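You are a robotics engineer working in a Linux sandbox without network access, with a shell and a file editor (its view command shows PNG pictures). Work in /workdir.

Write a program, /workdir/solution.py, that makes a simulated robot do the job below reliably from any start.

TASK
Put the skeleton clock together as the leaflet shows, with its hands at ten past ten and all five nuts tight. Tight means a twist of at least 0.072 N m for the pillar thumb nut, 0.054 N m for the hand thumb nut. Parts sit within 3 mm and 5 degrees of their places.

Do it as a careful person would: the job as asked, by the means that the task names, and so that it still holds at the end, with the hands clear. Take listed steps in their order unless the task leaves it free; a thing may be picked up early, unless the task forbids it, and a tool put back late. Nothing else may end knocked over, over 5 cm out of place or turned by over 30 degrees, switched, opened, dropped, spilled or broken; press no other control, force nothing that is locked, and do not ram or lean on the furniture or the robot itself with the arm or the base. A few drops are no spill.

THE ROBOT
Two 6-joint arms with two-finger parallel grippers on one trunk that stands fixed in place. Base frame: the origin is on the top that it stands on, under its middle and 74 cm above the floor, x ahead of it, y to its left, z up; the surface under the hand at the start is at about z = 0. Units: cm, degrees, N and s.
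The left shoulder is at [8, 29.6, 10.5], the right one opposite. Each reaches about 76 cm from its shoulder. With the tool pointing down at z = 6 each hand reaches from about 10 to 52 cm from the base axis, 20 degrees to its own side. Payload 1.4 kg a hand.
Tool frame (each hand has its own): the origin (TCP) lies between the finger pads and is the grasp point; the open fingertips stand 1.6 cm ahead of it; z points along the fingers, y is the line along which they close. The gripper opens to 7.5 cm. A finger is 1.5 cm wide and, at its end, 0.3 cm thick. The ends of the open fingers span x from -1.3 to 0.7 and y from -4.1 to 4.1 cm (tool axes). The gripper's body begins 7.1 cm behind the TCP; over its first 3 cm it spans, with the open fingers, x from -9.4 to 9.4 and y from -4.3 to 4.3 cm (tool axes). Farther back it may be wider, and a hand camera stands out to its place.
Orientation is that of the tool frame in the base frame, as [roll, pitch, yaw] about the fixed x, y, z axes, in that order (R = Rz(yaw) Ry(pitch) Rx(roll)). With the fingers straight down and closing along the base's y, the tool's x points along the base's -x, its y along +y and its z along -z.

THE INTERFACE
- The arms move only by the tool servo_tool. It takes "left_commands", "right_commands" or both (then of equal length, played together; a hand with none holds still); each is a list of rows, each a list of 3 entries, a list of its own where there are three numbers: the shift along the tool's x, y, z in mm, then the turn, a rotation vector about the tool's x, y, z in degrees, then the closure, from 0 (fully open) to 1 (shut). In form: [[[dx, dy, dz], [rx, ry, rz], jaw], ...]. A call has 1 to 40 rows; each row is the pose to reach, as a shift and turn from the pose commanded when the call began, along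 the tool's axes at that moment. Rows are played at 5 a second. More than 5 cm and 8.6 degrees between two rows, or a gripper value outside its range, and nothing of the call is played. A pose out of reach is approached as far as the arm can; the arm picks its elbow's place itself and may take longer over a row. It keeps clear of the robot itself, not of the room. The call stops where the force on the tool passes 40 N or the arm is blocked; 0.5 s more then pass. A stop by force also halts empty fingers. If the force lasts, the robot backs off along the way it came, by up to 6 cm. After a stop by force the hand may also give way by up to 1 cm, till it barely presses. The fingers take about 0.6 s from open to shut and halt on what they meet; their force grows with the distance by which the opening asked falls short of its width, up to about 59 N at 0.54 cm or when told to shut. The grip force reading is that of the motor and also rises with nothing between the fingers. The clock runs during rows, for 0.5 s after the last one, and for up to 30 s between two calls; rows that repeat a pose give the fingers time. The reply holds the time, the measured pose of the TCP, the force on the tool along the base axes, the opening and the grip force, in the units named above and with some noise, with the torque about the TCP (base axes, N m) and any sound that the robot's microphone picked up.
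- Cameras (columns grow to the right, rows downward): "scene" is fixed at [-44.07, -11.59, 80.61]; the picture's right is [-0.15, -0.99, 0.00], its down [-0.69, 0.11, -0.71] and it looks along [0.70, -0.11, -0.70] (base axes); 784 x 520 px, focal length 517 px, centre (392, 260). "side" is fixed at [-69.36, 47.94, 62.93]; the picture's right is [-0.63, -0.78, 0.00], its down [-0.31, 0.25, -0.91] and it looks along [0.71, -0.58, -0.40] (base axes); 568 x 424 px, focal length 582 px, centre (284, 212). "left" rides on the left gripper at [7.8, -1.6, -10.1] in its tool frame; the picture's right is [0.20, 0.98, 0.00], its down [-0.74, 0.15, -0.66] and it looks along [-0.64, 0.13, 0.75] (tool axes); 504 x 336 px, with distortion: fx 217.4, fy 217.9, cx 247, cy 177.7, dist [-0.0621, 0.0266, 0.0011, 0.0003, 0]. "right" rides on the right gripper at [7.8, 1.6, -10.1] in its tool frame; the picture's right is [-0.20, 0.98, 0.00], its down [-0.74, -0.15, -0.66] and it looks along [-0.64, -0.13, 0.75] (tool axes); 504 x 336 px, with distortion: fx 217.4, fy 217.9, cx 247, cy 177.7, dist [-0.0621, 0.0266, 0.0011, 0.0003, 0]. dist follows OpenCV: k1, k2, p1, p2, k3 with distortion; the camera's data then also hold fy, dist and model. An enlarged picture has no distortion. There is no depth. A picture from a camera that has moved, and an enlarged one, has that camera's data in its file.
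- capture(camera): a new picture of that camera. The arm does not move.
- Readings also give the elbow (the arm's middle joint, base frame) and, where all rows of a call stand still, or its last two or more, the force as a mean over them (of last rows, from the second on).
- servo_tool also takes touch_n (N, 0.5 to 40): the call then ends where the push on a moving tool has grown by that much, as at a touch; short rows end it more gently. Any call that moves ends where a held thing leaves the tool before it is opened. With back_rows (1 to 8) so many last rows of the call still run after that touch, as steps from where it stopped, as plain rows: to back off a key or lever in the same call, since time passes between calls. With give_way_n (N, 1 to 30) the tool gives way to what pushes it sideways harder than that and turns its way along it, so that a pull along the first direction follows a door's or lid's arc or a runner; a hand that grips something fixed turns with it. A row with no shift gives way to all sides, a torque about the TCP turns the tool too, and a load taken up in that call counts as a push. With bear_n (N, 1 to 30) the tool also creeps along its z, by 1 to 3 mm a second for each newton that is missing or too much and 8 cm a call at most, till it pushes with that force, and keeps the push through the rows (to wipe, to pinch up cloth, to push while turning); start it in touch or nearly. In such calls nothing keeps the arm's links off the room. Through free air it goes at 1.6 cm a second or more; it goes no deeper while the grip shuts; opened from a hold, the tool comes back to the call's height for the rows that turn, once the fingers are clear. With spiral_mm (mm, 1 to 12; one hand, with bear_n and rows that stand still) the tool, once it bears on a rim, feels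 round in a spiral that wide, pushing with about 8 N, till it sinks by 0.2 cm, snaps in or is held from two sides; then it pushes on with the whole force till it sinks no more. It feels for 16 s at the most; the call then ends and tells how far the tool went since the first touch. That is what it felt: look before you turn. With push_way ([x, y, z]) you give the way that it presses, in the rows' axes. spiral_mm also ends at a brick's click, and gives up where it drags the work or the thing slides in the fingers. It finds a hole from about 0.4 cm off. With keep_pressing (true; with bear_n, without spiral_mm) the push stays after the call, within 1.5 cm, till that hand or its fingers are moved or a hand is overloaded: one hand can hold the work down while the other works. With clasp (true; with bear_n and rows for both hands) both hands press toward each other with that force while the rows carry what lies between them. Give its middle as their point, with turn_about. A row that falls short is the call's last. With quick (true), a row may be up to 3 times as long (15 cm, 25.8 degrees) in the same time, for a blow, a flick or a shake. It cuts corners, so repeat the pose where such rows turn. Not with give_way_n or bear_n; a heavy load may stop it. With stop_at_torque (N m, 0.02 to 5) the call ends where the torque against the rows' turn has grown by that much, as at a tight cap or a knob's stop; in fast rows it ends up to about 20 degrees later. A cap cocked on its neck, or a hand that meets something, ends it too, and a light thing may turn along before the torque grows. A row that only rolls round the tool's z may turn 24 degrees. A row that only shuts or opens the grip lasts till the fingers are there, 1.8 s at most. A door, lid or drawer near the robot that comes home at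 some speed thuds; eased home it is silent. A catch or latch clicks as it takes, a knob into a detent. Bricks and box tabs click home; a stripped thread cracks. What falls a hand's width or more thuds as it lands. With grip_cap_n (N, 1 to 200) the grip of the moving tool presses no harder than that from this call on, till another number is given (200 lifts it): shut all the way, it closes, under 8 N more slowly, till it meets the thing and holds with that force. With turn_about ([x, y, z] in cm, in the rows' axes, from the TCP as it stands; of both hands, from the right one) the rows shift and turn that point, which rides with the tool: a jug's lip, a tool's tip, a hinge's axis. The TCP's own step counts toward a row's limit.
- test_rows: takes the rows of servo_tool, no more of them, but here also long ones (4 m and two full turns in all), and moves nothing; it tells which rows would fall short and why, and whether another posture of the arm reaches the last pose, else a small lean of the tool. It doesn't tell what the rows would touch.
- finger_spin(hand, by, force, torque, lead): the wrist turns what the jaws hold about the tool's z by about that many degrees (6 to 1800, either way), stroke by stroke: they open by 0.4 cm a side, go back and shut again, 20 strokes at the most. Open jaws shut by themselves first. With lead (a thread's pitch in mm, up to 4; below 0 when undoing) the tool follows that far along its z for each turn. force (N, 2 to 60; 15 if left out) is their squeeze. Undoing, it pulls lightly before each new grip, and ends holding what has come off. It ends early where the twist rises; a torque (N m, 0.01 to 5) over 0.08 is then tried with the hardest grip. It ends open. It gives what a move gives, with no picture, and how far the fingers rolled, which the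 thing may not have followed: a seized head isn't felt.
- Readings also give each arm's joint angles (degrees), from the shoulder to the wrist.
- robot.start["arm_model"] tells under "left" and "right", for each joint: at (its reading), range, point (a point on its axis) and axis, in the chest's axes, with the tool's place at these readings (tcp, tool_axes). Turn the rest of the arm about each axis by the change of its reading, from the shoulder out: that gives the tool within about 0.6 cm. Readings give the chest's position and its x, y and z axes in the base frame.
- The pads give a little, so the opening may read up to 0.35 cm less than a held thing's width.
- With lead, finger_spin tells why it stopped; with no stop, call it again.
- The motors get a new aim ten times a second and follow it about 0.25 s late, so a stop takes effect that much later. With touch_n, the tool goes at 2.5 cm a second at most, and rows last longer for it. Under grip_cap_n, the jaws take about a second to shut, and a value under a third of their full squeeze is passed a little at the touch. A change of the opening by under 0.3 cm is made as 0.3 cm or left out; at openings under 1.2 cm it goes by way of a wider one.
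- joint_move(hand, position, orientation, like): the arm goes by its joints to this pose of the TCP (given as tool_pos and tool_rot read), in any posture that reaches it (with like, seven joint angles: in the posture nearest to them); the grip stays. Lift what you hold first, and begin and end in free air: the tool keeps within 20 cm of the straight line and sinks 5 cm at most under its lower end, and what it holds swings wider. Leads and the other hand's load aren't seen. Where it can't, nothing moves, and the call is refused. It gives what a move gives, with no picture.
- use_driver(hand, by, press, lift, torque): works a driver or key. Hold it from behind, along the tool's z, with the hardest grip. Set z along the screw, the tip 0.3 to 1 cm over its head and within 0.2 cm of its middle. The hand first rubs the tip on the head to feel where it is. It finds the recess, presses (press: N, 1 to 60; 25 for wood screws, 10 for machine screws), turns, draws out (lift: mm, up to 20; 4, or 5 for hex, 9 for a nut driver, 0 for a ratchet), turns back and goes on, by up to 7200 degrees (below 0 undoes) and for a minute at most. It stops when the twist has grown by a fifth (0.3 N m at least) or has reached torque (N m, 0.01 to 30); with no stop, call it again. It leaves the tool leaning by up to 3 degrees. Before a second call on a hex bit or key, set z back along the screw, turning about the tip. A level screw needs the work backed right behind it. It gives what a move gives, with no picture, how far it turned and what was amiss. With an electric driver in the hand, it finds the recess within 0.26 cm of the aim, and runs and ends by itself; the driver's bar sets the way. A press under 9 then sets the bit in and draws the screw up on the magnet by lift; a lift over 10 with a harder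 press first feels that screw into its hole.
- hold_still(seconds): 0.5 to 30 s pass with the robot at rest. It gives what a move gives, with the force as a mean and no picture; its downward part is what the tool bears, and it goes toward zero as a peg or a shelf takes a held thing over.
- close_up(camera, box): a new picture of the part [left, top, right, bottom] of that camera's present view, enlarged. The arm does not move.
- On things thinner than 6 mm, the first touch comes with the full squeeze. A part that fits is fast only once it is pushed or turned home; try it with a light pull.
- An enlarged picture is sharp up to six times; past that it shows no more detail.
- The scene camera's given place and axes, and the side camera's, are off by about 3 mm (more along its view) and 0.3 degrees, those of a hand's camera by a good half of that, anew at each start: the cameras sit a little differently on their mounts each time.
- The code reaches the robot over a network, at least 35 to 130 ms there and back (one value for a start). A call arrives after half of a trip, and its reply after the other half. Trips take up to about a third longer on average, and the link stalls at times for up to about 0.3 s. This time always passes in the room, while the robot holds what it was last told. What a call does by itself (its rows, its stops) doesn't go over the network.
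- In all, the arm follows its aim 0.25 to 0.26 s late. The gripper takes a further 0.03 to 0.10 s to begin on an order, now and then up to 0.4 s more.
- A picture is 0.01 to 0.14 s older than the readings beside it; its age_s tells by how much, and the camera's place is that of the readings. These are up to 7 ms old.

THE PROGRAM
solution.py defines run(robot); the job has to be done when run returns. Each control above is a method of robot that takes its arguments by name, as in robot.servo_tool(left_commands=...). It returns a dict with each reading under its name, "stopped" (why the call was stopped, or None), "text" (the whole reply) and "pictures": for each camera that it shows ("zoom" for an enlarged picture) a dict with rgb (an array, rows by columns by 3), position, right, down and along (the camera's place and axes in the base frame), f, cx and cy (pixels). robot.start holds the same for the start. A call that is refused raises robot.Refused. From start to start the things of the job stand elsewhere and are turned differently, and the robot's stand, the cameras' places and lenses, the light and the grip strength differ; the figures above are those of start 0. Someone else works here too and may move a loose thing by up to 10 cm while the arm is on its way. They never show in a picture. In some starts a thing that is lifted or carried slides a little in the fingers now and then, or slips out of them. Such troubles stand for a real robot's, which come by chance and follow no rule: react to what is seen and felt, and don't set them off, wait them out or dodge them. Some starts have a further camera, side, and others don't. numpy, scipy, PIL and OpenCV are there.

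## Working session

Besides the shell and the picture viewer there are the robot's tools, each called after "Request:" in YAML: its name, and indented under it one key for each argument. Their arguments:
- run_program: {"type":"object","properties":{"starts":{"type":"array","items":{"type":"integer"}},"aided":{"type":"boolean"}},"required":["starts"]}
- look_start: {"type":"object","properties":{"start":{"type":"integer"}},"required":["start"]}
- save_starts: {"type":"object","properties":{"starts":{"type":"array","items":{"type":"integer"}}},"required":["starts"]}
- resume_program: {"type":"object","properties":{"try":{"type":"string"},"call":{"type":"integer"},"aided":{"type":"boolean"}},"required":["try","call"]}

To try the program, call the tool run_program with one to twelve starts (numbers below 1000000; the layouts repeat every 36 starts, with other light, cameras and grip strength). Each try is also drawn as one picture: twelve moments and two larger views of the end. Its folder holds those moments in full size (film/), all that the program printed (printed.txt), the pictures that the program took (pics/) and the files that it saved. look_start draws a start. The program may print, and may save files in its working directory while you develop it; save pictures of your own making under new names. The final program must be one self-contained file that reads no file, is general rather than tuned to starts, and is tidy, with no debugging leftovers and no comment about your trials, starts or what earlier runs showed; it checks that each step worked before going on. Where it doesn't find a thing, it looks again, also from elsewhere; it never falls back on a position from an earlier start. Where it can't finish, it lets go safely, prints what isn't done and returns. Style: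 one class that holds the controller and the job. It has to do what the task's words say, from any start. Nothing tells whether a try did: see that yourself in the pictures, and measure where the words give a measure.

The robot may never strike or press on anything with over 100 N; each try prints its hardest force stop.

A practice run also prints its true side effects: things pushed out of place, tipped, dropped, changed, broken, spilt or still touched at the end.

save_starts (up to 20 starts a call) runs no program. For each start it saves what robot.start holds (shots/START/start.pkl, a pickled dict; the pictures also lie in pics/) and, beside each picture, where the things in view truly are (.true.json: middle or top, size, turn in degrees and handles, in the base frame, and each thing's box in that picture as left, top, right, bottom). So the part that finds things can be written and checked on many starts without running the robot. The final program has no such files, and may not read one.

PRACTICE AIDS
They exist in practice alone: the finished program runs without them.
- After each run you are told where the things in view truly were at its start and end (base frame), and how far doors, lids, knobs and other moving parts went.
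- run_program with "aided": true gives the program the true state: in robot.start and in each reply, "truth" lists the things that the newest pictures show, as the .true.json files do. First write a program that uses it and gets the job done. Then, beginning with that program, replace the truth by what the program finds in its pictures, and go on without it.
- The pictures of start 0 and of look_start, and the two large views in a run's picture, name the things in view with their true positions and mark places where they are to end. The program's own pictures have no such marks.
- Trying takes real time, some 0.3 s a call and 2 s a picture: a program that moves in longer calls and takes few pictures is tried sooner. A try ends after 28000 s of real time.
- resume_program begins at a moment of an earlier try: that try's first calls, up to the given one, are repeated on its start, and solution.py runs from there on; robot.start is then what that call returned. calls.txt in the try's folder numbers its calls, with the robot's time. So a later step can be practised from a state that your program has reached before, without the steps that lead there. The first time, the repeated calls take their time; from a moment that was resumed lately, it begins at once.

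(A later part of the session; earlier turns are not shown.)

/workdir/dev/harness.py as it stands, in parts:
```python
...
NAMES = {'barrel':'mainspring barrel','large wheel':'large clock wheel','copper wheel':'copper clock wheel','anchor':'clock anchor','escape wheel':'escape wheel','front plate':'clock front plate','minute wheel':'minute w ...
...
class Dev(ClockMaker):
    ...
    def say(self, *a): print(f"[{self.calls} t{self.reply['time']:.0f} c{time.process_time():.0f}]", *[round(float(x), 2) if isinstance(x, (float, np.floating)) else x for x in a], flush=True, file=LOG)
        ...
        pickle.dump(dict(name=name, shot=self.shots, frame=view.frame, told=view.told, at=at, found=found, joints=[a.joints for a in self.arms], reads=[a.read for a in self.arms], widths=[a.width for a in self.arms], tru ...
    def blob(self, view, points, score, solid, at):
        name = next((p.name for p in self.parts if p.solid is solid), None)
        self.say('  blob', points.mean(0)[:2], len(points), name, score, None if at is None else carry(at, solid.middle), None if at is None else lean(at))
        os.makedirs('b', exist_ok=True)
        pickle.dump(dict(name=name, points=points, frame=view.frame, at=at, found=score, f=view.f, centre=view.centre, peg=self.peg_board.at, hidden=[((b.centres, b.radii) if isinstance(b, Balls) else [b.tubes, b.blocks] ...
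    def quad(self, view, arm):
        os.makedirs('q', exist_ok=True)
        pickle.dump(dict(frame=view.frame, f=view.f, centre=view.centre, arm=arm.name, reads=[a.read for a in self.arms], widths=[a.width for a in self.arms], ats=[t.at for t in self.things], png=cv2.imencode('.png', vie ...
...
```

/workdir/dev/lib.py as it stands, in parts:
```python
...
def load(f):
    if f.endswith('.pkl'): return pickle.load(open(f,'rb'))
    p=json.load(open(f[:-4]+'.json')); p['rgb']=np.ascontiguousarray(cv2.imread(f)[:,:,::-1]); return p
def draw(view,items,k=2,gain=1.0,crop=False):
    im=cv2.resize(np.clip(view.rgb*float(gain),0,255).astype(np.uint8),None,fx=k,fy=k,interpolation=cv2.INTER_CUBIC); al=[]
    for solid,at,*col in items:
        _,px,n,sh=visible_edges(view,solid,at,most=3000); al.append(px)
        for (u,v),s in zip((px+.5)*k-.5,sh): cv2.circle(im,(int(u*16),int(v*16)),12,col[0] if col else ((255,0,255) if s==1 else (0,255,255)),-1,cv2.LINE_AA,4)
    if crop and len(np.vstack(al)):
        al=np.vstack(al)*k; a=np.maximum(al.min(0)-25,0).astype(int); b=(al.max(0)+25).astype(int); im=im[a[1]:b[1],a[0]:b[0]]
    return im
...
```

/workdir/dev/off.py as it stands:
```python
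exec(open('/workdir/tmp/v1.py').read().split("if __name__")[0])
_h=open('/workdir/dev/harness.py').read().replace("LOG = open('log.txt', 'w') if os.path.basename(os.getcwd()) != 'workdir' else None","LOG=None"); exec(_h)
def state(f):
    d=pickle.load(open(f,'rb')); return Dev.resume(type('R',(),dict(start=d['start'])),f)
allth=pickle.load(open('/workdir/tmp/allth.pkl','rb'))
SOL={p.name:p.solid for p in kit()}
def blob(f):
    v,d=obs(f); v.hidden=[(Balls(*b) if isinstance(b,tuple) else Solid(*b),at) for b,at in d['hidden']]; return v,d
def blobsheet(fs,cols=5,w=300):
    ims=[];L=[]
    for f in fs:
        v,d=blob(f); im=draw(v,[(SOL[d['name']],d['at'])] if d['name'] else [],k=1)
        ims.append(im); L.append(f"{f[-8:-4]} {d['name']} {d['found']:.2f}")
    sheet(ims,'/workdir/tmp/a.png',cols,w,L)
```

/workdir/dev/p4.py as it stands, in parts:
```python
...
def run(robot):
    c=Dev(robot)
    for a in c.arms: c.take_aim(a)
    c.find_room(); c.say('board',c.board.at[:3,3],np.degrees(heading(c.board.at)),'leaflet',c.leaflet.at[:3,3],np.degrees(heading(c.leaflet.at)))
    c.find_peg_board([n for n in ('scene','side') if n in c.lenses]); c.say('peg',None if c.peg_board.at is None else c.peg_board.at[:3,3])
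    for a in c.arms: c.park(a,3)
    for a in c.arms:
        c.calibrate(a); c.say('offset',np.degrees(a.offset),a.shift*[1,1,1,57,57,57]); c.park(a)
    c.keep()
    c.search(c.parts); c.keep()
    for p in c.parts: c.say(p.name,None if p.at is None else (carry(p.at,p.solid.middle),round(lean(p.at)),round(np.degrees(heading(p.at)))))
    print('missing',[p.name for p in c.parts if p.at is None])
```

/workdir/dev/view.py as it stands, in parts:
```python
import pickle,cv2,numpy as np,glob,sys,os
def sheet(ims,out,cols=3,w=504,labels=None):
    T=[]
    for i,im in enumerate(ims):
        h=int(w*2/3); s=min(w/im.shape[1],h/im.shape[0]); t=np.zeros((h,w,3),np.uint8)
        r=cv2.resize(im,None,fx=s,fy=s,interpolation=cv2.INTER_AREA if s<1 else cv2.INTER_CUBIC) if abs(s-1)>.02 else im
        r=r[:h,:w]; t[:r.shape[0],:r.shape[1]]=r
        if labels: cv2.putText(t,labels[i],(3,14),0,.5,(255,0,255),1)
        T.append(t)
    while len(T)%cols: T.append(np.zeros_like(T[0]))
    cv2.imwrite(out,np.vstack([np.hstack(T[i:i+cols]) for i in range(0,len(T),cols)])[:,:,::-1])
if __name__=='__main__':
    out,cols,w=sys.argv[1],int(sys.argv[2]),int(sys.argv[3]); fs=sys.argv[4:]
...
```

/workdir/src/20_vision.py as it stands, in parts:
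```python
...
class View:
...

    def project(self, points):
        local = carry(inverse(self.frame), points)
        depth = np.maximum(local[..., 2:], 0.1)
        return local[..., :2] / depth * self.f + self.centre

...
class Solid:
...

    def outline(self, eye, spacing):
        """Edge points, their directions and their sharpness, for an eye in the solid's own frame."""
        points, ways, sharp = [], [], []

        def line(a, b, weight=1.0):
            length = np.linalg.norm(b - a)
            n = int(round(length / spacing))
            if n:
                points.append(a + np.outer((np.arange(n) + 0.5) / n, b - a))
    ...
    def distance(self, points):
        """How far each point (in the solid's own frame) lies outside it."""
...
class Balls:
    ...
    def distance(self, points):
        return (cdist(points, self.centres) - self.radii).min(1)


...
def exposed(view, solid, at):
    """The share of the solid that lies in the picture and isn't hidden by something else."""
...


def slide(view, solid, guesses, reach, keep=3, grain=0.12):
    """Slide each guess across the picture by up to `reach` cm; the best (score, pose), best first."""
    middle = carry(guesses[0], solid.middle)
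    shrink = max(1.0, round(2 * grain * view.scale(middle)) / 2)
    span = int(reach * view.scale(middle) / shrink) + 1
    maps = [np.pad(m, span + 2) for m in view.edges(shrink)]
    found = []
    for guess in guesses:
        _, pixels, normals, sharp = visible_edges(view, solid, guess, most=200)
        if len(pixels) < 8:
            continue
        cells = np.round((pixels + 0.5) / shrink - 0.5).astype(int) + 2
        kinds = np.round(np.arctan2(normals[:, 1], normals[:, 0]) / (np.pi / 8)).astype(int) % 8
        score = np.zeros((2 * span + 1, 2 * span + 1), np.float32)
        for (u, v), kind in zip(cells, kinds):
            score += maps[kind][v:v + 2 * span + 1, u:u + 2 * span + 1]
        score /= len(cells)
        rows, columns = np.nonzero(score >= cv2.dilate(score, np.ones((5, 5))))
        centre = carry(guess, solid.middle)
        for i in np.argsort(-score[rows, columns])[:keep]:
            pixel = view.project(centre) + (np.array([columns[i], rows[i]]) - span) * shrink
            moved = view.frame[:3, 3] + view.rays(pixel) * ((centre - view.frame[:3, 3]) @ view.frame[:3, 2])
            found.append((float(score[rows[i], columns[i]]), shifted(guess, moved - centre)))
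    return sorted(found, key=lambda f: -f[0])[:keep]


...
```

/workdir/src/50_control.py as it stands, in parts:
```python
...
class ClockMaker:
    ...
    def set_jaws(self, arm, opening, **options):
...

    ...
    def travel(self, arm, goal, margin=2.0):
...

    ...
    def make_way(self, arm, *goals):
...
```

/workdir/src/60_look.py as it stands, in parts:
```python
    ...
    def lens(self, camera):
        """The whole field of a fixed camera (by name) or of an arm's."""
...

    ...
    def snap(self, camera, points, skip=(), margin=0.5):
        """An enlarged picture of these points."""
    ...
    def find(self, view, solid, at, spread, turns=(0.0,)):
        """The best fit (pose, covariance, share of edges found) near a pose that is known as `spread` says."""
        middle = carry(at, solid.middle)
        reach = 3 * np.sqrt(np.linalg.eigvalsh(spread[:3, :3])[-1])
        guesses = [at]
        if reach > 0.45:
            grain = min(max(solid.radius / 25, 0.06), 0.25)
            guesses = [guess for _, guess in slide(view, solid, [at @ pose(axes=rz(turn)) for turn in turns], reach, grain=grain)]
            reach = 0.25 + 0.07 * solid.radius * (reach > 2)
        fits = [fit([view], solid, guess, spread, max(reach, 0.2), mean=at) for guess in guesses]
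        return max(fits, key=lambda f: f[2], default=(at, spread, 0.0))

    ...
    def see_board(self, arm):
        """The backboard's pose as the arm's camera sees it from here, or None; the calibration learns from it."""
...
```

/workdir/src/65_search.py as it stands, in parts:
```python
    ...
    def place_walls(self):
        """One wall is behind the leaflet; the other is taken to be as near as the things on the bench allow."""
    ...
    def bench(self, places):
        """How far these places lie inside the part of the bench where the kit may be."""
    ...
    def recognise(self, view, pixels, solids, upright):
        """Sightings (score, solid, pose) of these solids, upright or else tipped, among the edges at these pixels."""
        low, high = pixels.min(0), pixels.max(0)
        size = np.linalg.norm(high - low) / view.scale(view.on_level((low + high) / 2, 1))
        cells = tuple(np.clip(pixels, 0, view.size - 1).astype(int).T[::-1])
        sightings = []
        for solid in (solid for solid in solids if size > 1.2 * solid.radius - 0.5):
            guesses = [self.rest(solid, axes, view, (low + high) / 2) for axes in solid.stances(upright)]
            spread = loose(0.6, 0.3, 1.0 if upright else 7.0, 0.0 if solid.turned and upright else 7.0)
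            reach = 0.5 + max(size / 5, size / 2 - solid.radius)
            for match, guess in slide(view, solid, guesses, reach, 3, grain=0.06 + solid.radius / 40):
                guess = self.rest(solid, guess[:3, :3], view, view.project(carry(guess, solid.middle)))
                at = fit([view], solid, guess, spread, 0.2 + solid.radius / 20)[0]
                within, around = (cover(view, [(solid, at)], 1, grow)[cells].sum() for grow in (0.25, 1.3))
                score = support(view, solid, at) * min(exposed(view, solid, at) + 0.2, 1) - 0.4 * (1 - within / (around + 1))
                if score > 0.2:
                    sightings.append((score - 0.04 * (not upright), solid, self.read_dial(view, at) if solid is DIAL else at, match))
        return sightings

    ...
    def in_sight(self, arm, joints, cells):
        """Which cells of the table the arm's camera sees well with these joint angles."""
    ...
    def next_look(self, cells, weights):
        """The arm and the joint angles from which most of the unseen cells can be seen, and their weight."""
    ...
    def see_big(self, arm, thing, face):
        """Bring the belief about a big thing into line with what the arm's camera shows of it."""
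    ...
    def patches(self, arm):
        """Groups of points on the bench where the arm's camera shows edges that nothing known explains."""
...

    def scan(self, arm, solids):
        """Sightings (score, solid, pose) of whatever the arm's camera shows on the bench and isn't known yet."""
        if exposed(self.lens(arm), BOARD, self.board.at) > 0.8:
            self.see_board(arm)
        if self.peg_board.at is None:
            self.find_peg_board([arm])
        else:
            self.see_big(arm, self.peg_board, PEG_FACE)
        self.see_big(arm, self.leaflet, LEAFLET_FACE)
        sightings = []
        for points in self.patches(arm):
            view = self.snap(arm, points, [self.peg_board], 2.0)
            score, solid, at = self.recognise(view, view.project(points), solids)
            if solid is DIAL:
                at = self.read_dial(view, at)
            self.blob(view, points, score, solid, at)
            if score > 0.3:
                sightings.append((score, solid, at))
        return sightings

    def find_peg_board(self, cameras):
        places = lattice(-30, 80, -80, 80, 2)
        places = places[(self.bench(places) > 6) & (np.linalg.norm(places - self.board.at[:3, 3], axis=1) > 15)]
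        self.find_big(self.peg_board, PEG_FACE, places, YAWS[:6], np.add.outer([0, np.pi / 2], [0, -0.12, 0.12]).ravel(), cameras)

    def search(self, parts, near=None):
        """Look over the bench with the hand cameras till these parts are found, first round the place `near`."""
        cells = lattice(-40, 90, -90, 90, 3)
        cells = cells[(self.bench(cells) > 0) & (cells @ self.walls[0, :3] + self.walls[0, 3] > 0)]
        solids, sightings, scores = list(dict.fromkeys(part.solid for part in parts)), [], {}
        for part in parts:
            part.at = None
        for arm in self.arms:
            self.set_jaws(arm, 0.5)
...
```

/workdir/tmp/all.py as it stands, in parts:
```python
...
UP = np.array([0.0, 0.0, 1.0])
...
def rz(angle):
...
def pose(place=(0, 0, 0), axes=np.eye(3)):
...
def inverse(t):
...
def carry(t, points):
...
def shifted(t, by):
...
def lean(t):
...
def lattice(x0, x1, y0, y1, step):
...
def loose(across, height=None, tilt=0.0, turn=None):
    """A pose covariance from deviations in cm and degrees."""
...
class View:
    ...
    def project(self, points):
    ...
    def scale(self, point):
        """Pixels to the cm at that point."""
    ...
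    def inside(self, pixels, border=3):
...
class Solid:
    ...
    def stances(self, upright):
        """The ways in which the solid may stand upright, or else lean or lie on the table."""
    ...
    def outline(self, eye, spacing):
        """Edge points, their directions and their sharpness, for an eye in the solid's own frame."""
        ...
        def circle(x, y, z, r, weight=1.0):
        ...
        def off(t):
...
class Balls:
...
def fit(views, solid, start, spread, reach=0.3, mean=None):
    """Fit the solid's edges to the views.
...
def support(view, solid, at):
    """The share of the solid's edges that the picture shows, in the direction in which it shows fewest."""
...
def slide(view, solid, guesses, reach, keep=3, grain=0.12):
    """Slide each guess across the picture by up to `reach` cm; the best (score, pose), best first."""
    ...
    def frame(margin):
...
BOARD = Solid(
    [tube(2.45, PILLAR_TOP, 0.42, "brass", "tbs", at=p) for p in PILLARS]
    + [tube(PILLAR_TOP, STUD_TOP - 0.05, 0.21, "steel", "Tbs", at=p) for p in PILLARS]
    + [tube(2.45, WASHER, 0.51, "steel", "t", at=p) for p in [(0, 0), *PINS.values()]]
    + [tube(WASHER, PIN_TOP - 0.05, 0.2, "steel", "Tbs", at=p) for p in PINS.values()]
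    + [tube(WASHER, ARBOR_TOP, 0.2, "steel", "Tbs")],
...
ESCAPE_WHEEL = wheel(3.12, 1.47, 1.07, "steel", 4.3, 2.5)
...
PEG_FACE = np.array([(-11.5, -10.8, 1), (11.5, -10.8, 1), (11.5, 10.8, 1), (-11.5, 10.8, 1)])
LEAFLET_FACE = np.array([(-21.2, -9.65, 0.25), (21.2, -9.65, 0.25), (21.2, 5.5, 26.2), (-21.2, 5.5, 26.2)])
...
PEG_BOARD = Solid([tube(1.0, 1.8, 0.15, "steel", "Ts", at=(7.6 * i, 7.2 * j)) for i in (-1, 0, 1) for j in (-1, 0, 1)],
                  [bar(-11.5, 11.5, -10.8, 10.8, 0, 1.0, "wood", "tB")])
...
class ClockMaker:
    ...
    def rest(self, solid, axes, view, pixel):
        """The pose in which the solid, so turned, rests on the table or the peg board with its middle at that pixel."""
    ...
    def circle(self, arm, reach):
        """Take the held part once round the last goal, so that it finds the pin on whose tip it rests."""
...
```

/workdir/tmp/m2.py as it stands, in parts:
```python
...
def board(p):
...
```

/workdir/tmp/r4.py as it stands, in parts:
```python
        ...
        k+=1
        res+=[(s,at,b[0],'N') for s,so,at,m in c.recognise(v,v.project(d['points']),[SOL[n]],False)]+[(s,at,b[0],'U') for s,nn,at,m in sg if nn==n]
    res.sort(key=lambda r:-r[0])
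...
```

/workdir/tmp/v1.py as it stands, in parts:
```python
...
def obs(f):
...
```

View /workdir/tmp/a.png

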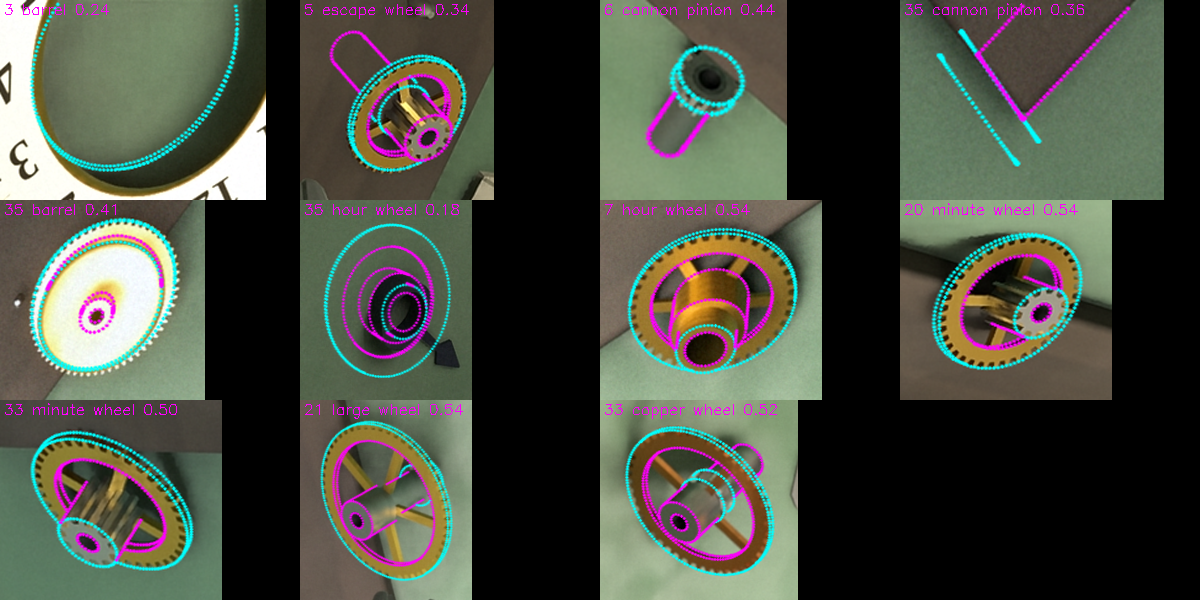

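```bash
cd /workdir; cat > tmp/r5.py <<'E'
exec(open('/workdir/dev/off.py').read())
ims=[];L=[]
for st,n in ((3,'barrel'),(5,'escape wheel'),(35,'cannon pinion'),(35,'hour wheel')):
    t=[t for t in allth[st] if t['name']==NAMES[n]][0]; P=np.array(t['centre'])
    for f in sorted(glob.glob(f'runs/034_start{st}/b/*.pkl')):
        d=pickle.load(open(f,'rb'))
        if np.linalg.norm(d['points'][:,:2]-P[:2],axis=1).min()<3.5: print(st,n,f[-8:-4],len(d['points']),np.ptp(d['points'],axis=0)[:2],d['name'],round(d['found'],2))
    k=0
    for f in sorted(glob.glob(f'runs/034_start{st}/q/*.pkl')):
        v,d=obs(f); px=v.project(P)
        if v.inside(px,25) and k<3 and (P-v.frame[:3,3])@v.frame[:3,2]>0:
            r=int(7*v.scale(P)); u,w=px.astype(int); im=v.rgb[max(w-r*2//3,0):w+r*2//3,max(u-r,0):u+r]; ims.append(im); L.append(f'{st} {n} {f[-8:-4]}'); k+=1
sheet(ims,'/workdir/tmp/a.png',4,300,L)
E
python3 tmp/r5.py
```

```text
3 barrel 0067 450 [ 6.75 19.5 ] None 0.0
5 escape wheel 0054 35 [2.75 0.75] cannon pinion 0.06
5 escape wheel 0069 210 [5.25 3.5 ] escape wheel 0.28
5 escape wheel 0101 328 [5.   7.25] copper wheel 0.04
5 escape wheel 0126 181 [5.   3.75] large wheel 0.07
35 cannon pinion 0143 70 [2.   3.25] pillar nut 1 0.18
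35 cannon pinion 0158 504 [22.75  9.5 ] None 0.0
35 hour wheel 0144 54 [1.25 4.75] large wheel 0.11
```

View /workdir/tmp/a.png

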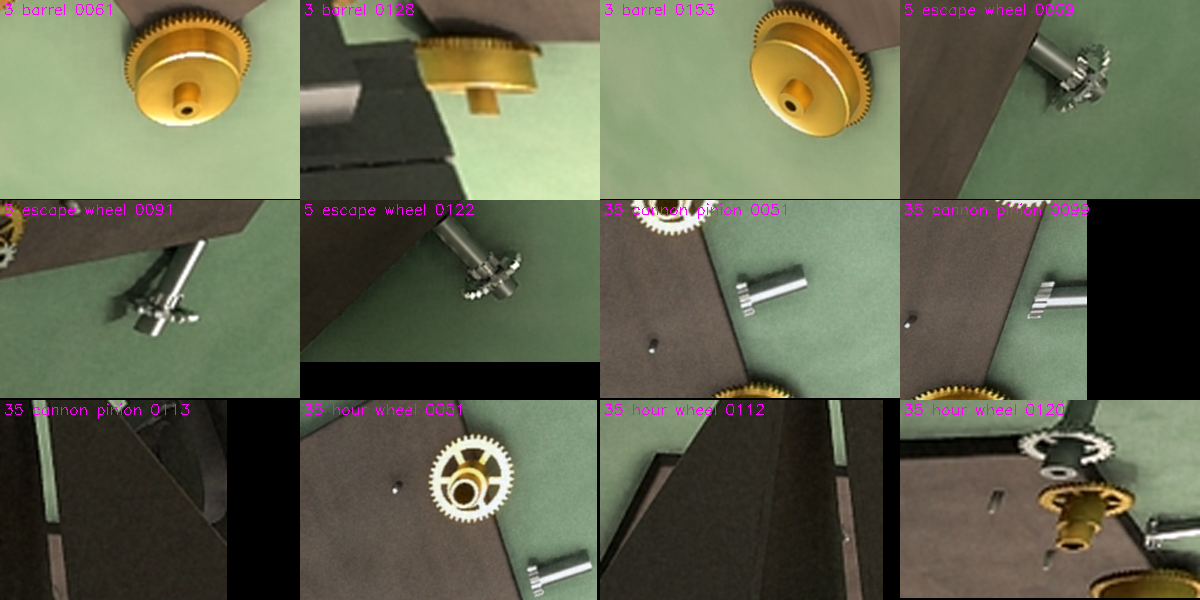

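```bash
cd /workdir; cat > tmp/r6.py <<'E'
exec(open('/workdir/dev/off.py').read())
ims=[];L=[]
for st,k in ((3,67),(5,69),(5,101),(5,126),(35,143),(35,158),(35,144),(35,55)):
    v,d=blob(f'runs/034_start{st}/b/{k:04d}.pkl'); im=v.rgb.copy()
    for u,w in v.project(d['points']).astype(int): cv2.circle(im,(int(u),int(w)),1,(255,0,255),-1)
    if d['peg'] is not None:
        for u,w in v.project(carry(d['peg'],PEG_BOARD.outline(carry(inverse(d['peg']),v.frame[:3,3]),.2)[0])).astype(int): cv2.circle(im,(int(u),int(w)),1,(0,255,255),-1)
    ims.append(im); L.append(f'{st} {k}')
sheet(ims,'/workdir/tmp/b.png',4,330,L)
E
python3 tmp/r6.py
```

```text
(no output)
```

View /workdir/tmp/b.png

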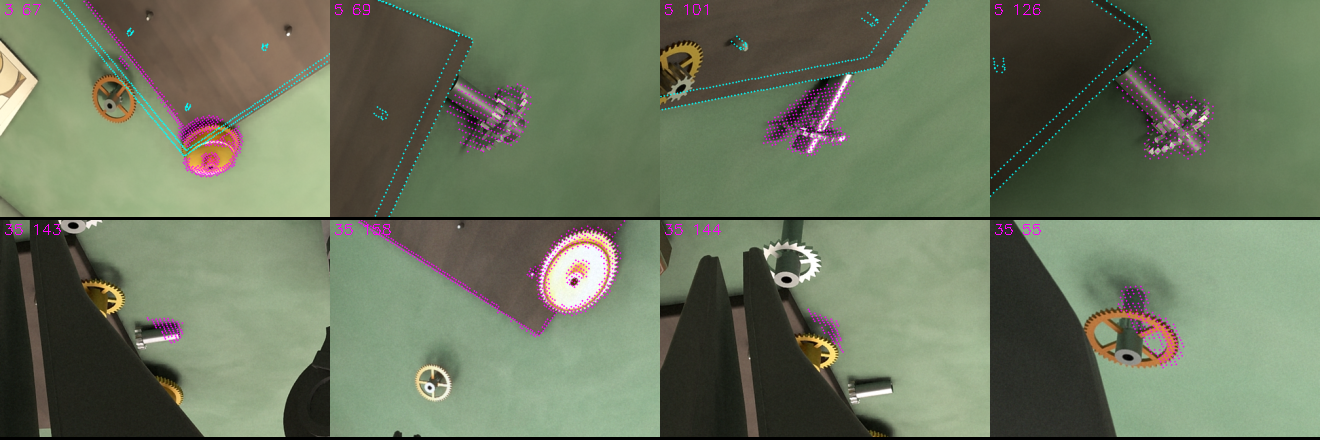

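```bash
cd /workdir; grep -n "peg" runs/034_start35/log.txt | head -30; grep -c "see peg" runs/034_*/log.txt; grep "\] peg" runs/034_*/log.txt; cat > tmp/r7.py <<'E'
exec(open('/workdir/dev/off.py').read())
c=Dev(type('R',(),dict(start=pickle.load(open('/workdir/shots/0/start.pkl','rb')))))
print(sorted({round(lean(pose(axes=a))) for a in ESCAPE_WHEEL.stances(False)}))
for n,S in SOL.items(): print(n,sorted({round(lean(pose(axes=a))) for a in S.stances(False)}),len(S.stances(False)))
ims=[];L=[]
for k in (69,101,126):
    v,d=blob(f'runs/034_start5/b/{k:04d}.pkl'); c.peg_board.at=d['peg']; px=v.project(d['points']); mid=(px.min(0)+px.max(0))/2
    G=[c.rest(ESCAPE_WHEEL,a,v,mid) for a in ESCAPE_WHEEL.stances(False)]
    for m,g in slide(v,ESCAPE_WHEEL,G,2,3,grain=.06+ESCAPE_WHEEL.radius/40):
        g=c.rest(ESCAPE_WHEEL,g[:3,:3],v,v.project(carry(g,ESCAPE_WHEEL.middle)))
        at,_,f=fit([v],ESCAPE_WHEEL,g,loose(.6,.3,7,7),.3)
        ims.append(draw(v,[(ESCAPE_WHEEL,at)],k=2,crop=True,gain=1.5)); L.append(f'{k} m{m:.2f} f{f:.2f} s{support(v,ESCAPE_WHEEL,at):.2f} {lean(at):.0f}')
sheet(ims,'/workdir/tmp/a.png',3,330,L)
E
python3 tmp/r7.py
```

```text
8:[15 t8 c3]   see peg board 0.7 [ 0.82 -1.1  -0.04  0.28  0.09 89.47]
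9:[16 t8 c3]   see peg board 0.07 [-2.52  2.55 -0.01  0.05 -0.05 89.31]
10:[17 t8 c4]   see peg board 0.39 [-3.61 -1.1  -0.05  0.29  0.07 89.45]
11:[18 t8 c4]   see peg board 0.71 [ 2.2  -0.3   0.05  0.36  0.08  0.14]
12:[18 t8 c4] peg [62.21 13.66  0.  ]
25:[48 t68 c6]   see peg board 0.65 [-0.65 -0.85 -0.09  0.17 -0.21 -0.47]
34:[61 t78 c11]   see peg board 0.0 [ 0.23  0.   -0.   -0.12 -0.11  1.51]
47:[78 t90 c19]   see peg board 0.0 [0. 0. 0. 0. 0. 0.]
55:[90 t102 c25]   see peg board 0.56 [-0.91  1.08 -0.22 -0.25  0.14  0.57]
65:[108 t114 c28]   see peg board 0.09 [ 1.47  0.07  0.3   0.16  0.44 -0.92]
78:[137 t142 c34]   see peg board 0.0 [ 0.03 -0.02  0.   -0.    0.    0.01]
90:[161 t162 c41]   see peg board 0.32 [ 1.06 -1.01  0.02 -0.41  0.01  1.28]
runs/034_start0/log.txt:7
runs/034_start20/log.txt:9
runs/034_start21/log.txt:8
runs/034_start29/log.txt:8
runs/034_start3/log.txt:12
runs/034_start33/log.txt:8
runs/034_start35/log.txt:11
runs/034_start5/log.txt:7
runs/034_start6/log.txt:5
runs/034_start7/log.txt:3
runs/034_start0/log.txt:[11 t8 c2] peg [17.76 -6.94  0.  ]
runs/034_start20/log.txt:[24 t7 c5] peg [36.74 32.74  0.  ]
runs/034_start21/log.txt:[11 t7 c2] peg [33.24 36.84  0.  ]
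runs/034_start29/log.txt:[12 t7 c3] peg [41.51 23.73  0.  ]
runs/034_start3/log.txt:[28 t7 c6] peg [33.25 17.14  0.  ]
runs/034_start33/log.txt:[10 t7 c2] peg [32.88 27.13  0.  ]
runs/034_start35/log.txt:[18 t8 c4] peg [62.21 13.66  0.  ]
runs/034_start5/log.txt:[10 t7 c2] peg [41.12 17.86  0.  ]
runs/034_start6/log.txt:[10 t7 c2] peg [37.72  8.68  0.  ]
runs/034_start7/log.txt:[10 t8 c2] peg [35.9  48.07  0.  ]
[15, 32, 73, 130]
barrel [15, 32, 90, 109, 147] 100
large wheel [15, 32, 50, 147] 80
copper wheel [15, 32, 58, 147] 80
anchor [70, 88] 60
escape wheel [15, 32, 73, 130] 80
front plate [149, 156, 168] 60
pillar nut 1 [15, 32, 90, 180] 80
pillar nut 2 [15, 32, 90, 180] 80
pillar nut 3 [15, 32, 90, 180] 80
pillar nut 4 [15, 32, 90, 180] 80
minute wheel [15, 32, 90, 135] 80
cannon pinion [15, 32, 97] 60
hour wheel [15, 32, 90, 121] 80
dial [24, 180] 40
hour hand [90, 166, 180] 80
minute hand [90, 171] 60
hand nut [15, 32, 90, 180] 80
```

```bash
cd /workdir; python3 dev/view.py tmp/b.png 3 400 runs/034_start35/o/0015.jpg runs/034_start35/o/0018.jpg shots/35/pics/*scene.png; python3 - <<'E'
import cv2,numpy as np
a=cv2.imread('/workdir/tmp/a.png'); b=cv2.imread('/workdir/tmp/b.png'); b=cv2.resize(b,None,fx=a.shape[1]/b.shape[1],fy=a.shape[1]/b.shape[1]); cv2.imwrite('/workdir/tmp/a.png',np.vstack([a,b]))
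E
```

```text
(no output)
```

View /workdir/tmp/a.png

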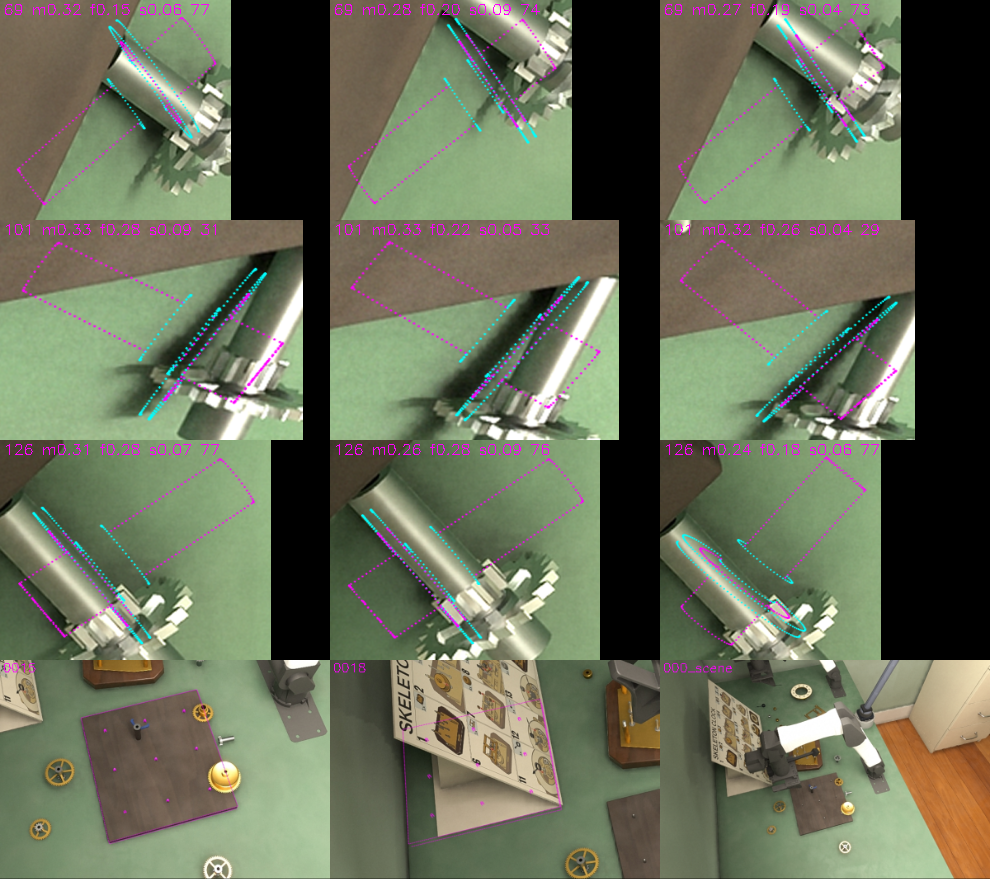

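```bash
cd /workdir; python3 - <<'E'
s=open('src/20_vision.py').read()
s=s.replace('''        score = np.zeros((2 * span + 1, 2 * span + 1), np.float32)
        for (u, v), kind in zip(cells, kinds):
            score += maps[kind][v:v + 2 * span + 1, u:u + 2 * span + 1]
        score /= len(cells)
''','''        crowd = ((cdist(pixels, pixels) < 1.5 * shrink) & (np.abs(normals @ normals.T) > 0.9)).sum(1)
        weights = np.sqrt(sharp) / crowd
        score = np.zeros((2 * span + 1, 2 * span + 1), np.float32)
        for (u, v), kind, weight in zip(cells, kinds, weights / weights.sum()):
            score += np.float32(weight) * maps[kind][v:v + 2 * span + 1, u:u + 2 * span + 1]
''')
open('src/20_vision.py','w').write(s)
E
python3 tmp/r7.py >/dev/null
```

```text
(no output)
```

View /workdir/tmp/a.png

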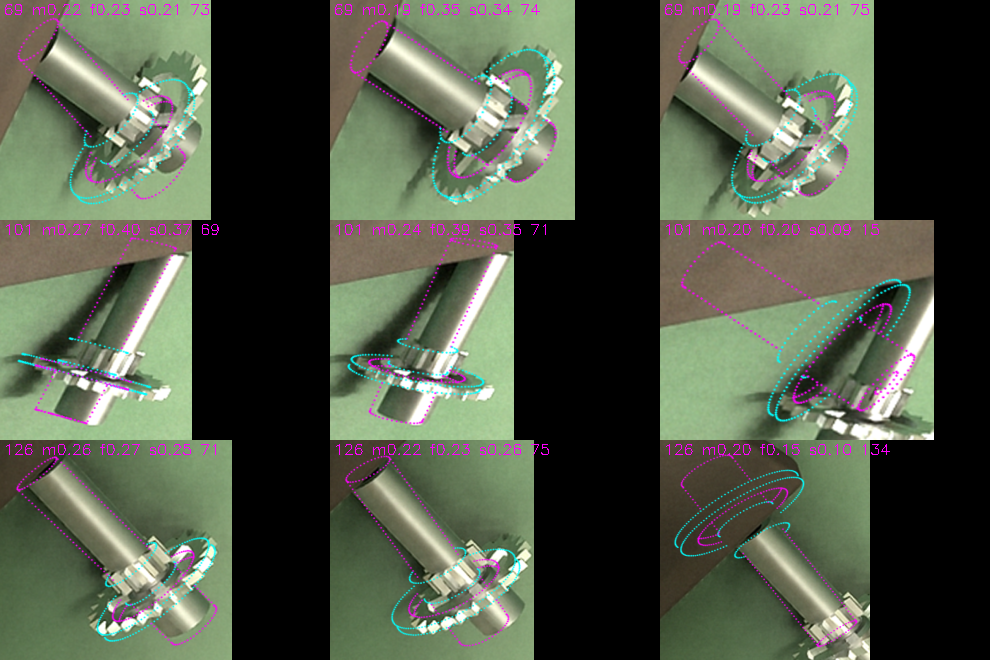

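```bash
cd /workdir; python3 - <<'E'
s=open('src/60_look.py').read()
s=s.replace('''            guesses = [guess for _, guess in slide(view, solid, [at @ pose(axes=rz(turn)) for turn in turns], reach, grain=grain)]
''','''            turned = [pose(middle, rz(turn)) @ shifted(at, -middle) for turn in turns]
            guesses = [guess for _, guess in slide(view, solid, turned, reach, grain=grain)]
''')
open('src/60_look.py','w').write(s)
s=open('src/20_vision.py').read()
s=s.replace('''    def outline(self, eye, spacing):''','''    def leeway(self, at, across, height):
        """How loosely a rough look tells the pose: things that stand or lie have a sure tilt, those that lean do not."""
        return loose(across, height, 6.0 if 6 < lean(at) < 45 else 1.0, 0.0 if self.turned and lean(at) < 6 else 6.0)

    def outline(self, eye, spacing):''')
open('src/20_vision.py','w').write(s)
s=open('src/65_search.py').read()
s=s.replace('''            spread = loose(0.6, 0.3, 1.0 if upright else 7.0, 0.0 if solid.turned and upright else 7.0)
''','')
s=s.replace('''                at = fit([view], solid, guess, spread, 0.2 + solid.radius / 20)[0]
''','''                if match < 0.15:
                    break
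                elif upright:
                    at = fit([view], solid, guess, solid.leeway(guess, 0.6, 0.3), 0.2 + solid.radius / 20)[0]
                else:
                    at = self.find(view, solid, guess, solid.leeway(guess, 0.3, 0.3), SWINGS)[0]
''')
s=s.replace("else at, match))","else at))")
a=s.index("    def scan(self"); b=s.index("    def find_peg_board")
s=s[:a]+'''    def scan(self, arm):
        """Enlarged pictures, with the pixels of its edges, of each unknown thing that the arm's camera shows."""
        if exposed(self.lens(arm), BOARD, self.board.at) > 0.8:
            self.see_board(arm)
        if self.peg_board.at is None:
            self.find_peg_board([arm])
        else:
            self.see_big(arm, self.peg_board, PEG_FACE)
        self.see_big(arm, self.leaflet, LEAFLET_FACE)
        for points in self.patches(arm):
            view = self.snap(arm, points, [self.peg_board], 2.0)
            self.blob(view, points)
            yield view, view.project(points)

'''+s[b:]
s=s.replace('''        places = places[(self.bench(places) > 6) & (np.linalg.norm(places - self.board.at[:3, 3], axis=1) > 15)]
''','''        apart = np.minimum(*(t.solid.distance(carry(inverse(t.at), places + UP)) for t in (self.board, self.leaflet)))
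        places = places[(self.bench(places) > 6) & (apart > 8)]
''')
a=s.index("    def search(self")
s=s[:a]+'''    def allot(self, parts, sightings, least):
        """Give each part the best sighting that scores at least this and isn't taken; the kinds left without one."""
        for part in parts:
            part.at = None
        for score, solid, at in sorted(sightings, key=lambda s: -s[0]):
            free = [part for part in parts if part.at is None and part.solid is solid]
            points = carry(at, [solid.middle, *free[0].points]) if free else None
            if free and score > least and all(other.solid.distance(carry(inverse(other.at), points)).min() > 0.3
                                              for other in parts if other.at is not None):
                free[0].at, free[0].spread = at, solid.leeway(at, 0.45, 0.3)
        return list(dict.fromkeys(part.solid for part in parts if part.at is None))

    def search(self, parts, near=None):
        """Look over the bench with the hand cameras till these parts are found, first round the place `near`."""
        cells = lattice(-40, 90, -90, 90, 3)
        cells = cells[(self.bench(cells) > 0) & (cells @ self.walls[0, :3] + self.walls[0, 3] > 0)]
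        sightings, puzzles = [], []
        missing = solids = self.allot(parts, sightings, 1)
        for sure, fair in ((0.45, 0.4), (0.55, 0.3), (0.55, 0.25)):
            weights = np.ones(len(cells)) if near is None else 1 + 30 * np.exp(-((cells - near) ** 2).sum(1) / 12 ** 2)
            for count in range(14):
                gain, arm, joints = self.next_look(cells, weights)
                self.set_jaws(arm, 0.5)
                self.make_way(arm, joints)
                self.travel(arm, joints)
                weights = weights * np.where(self.in_sight(arm, joints, cells), 1e-3, 1)
                self.say("look", arm.name, gain, weights.sum(), np.degrees(joints))
                for view, pixels in self.scan(arm):
                    found = self.recognise(view, pixels, solids, True)
                    self.say("  found", [(next(p.name for p in parts if p.solid is s[1]), round(float(s[0]), 2), s[2][:2, 3].round().tolist()) for s in sorted(found, key=lambda s: -s[0])[:2]])
                    sightings += found
                    puzzles += [(view.slim(), pixels)] * all(score < 0.6 for score, _, _ in found)
                missing, last = self.allot(parts, sightings, sure), gain < 4 or count == 13
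                while puzzles and missing and (last or len(missing) < 3):
                    found = self.recognise(*puzzles.pop(), missing, False)
                    self.say("  tipped", [(next(p.name for p in parts if p.solid is s[1]), round(float(s[0]), 2), s[2][:2, 3].round().tolist(), round(lean(s[2]))) for s in sorted(found, key=lambda s: -s[0])[:2]])
                    sightings += found
                if not self.allot(parts, sightings, sure) or last:
                    break
            if not self.allot(parts, sightings, fair):
                break
        self.place_walls()
'''
open('src/65_search.py','w').write(s)
s=open('src/20_vision.py').read()
s=s.replace('''    def project(self, points):''','''    def slim(self):
        """Drop what was worked out from the picture, to keep it for later."""
        self._tones, self._edges = {}, {}
        return self

    def project(self, points):''')
open('src/20_vision.py','w').write(s)
s=open('src/50_control.py').read()
s=s.replace('PLAY = ','SWINGS = np.radians([0, -5, 5, -10, 10])\nPLAY = ')
open('src/50_control.py','w').write(s)
s=open('dev/harness.py').read()
a=s.index("    def blob("); b=s.index("    def quad(")
s=s[:a]+'''    def blob(self, view, points):
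        self.say('  blob', points.mean(0)[:2], len(points))
        os.makedirs('b', exist_ok=True)
        pickle.dump(dict(name=None, points=points, frame=view.frame, at=None, found=0, f=view.f, centre=view.centre, peg=self.peg_board.at, hidden=[((b.centres, b.radii) if isinstance(b, Balls) else [b.tubes, b.blocks], at) for b, at in view.hidden], png=cv2.imencode('.png', view.rgb)[1]), open(f'b/{self.calls:04d}.pkl', 'wb'))
'''+s[b:]
open('dev/harness.py','w').write(s)
E
sed -i 's/c.park(a,3)/c.park(a,margin=3)/' dev/p4.py
sed -i 's/for s,so,at,m in c.recognise/for s,so,at in c.recognise/' tmp/r4.py; python3 tmp/r4.py
```

```text
3 barrel [43.1, 29.3, 2.2] 20 30 10 [(0.27, 'N', [41.0, 28.0, 2.0], 147), (0.24, 'N', [18.0, -50.0, 2.0], 147), (0.24, 'N', [18.0, -50.0, 2.0], 147), (0.21, 'U', [41.0, 29.0, 3.0], 0)]
5 escape wheel [53.5, 27.4, 1.1] 74 32 19 [(0.36, 'N', [52.0, 29.0, 2.0], 74), (0.35, 'N', [52.0, 30.0, 2.0], 74), (0.35, 'N', [52.0, 30.0, 2.0], 74), (0.34, 'N', [53.0, 29.0, 1.0], 73)]
6 cannon pinion [50.4, 8.4, 0.5] 95 50 18 [(0.41, 'N', [51.0, 9.0, 1.0], 97), (0.34, 'N', [49.0, 7.0, 2.0], 97), (0.29, 'N', [51.0, 9.0, 1.0], 97), (0.25, 'N', [50.0, 9.0, 1.0], 97)]
35 cannon pinion [20.4, 36.4, 0.5] 95 28 9 [(0.31, 'N', [20.0, 36.0, 1.0], 97), (0.29, 'N', [43.0, 26.0, 1.0], 98), (0.22, 'N', [40.0, -21.0, 2.0], 20), (0.21, 'N', [44.0, -17.0, 2.0], 26)]
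35 barrel [23.1, 43.2, 2.4] 0 28 6 [(0.41, 'U', [22.0, 43.0, 1.0], 1), (0.26, 'U', [49.0, 35.0, 2.0], 1), (0.25, 'N', [23.0, 43.0, 1.0], 147), (0.23, 'N', [23.0, 43.0, 2.0], 147)]
35 hour wheel [22.9, 30.5, 2.1] 0 28 13 [(0.18, 'N', [44.0, -26.0, 2.0], 29)]
7 hour wheel [24.1, 47.8, 1.7] 26 17 10 [(0.53, 'N', [23.0, 48.0, 2.0], 25), (0.53, 'N', [23.0, 48.0, 2.0], 25), (0.53, 'N', [23.0, 48.0, 2.0], 25), (0.18, 'N', [32.0, 15.0, 2.0], 90)]
20 minute wheel [26.3, 33.4, 1.5] 38 43 26 [(0.53, 'N', [28.0, 33.0, 2.0], 37), (0.51, 'N', [28.0, 34.0, 2.0], 37), (0.51, 'N', [28.0, 33.0, 1.0], 37), (0.5, 'N', [27.0, 33.0, 2.0], 37)]
33 minute wheel [40.6, 39.9, 1.2] 20 42 24 [(0.5, 'N', [43.0, 39.0, 1.0], 20), (0.49, 'N', [43.0, 39.0, 1.0], 20), (0.48, 'N', [43.0, 39.0, 1.0], 20), (0.39, 'U', [46.0, 10.0, -0.0], 1)]
21 large wheel [21.3, 41.4, 1.8] 28 31 14 [(0.54, 'N', [23.0, 41.0, 2.0], 28), (0.54, 'N', [23.0, 41.0, 2.0], 29), (0.54, 'N', [23.0, 41.0, 2.0], 29), (0.54, 'N', [23.0, 41.0, 2.0], 28)]
33 copper wheel [8.7, 16.5, 1.4] 61 42 22 [(0.52, 'N', [10.0, 17.0, 2.0], 62), (0.51, 'N', [10.0, 17.0, 2.0], 62), (0.48, 'N', [10.0, 17.0, 2.0], 61), (0.26, 'U', [43.0, 19.0, 3.0], 1)]
```

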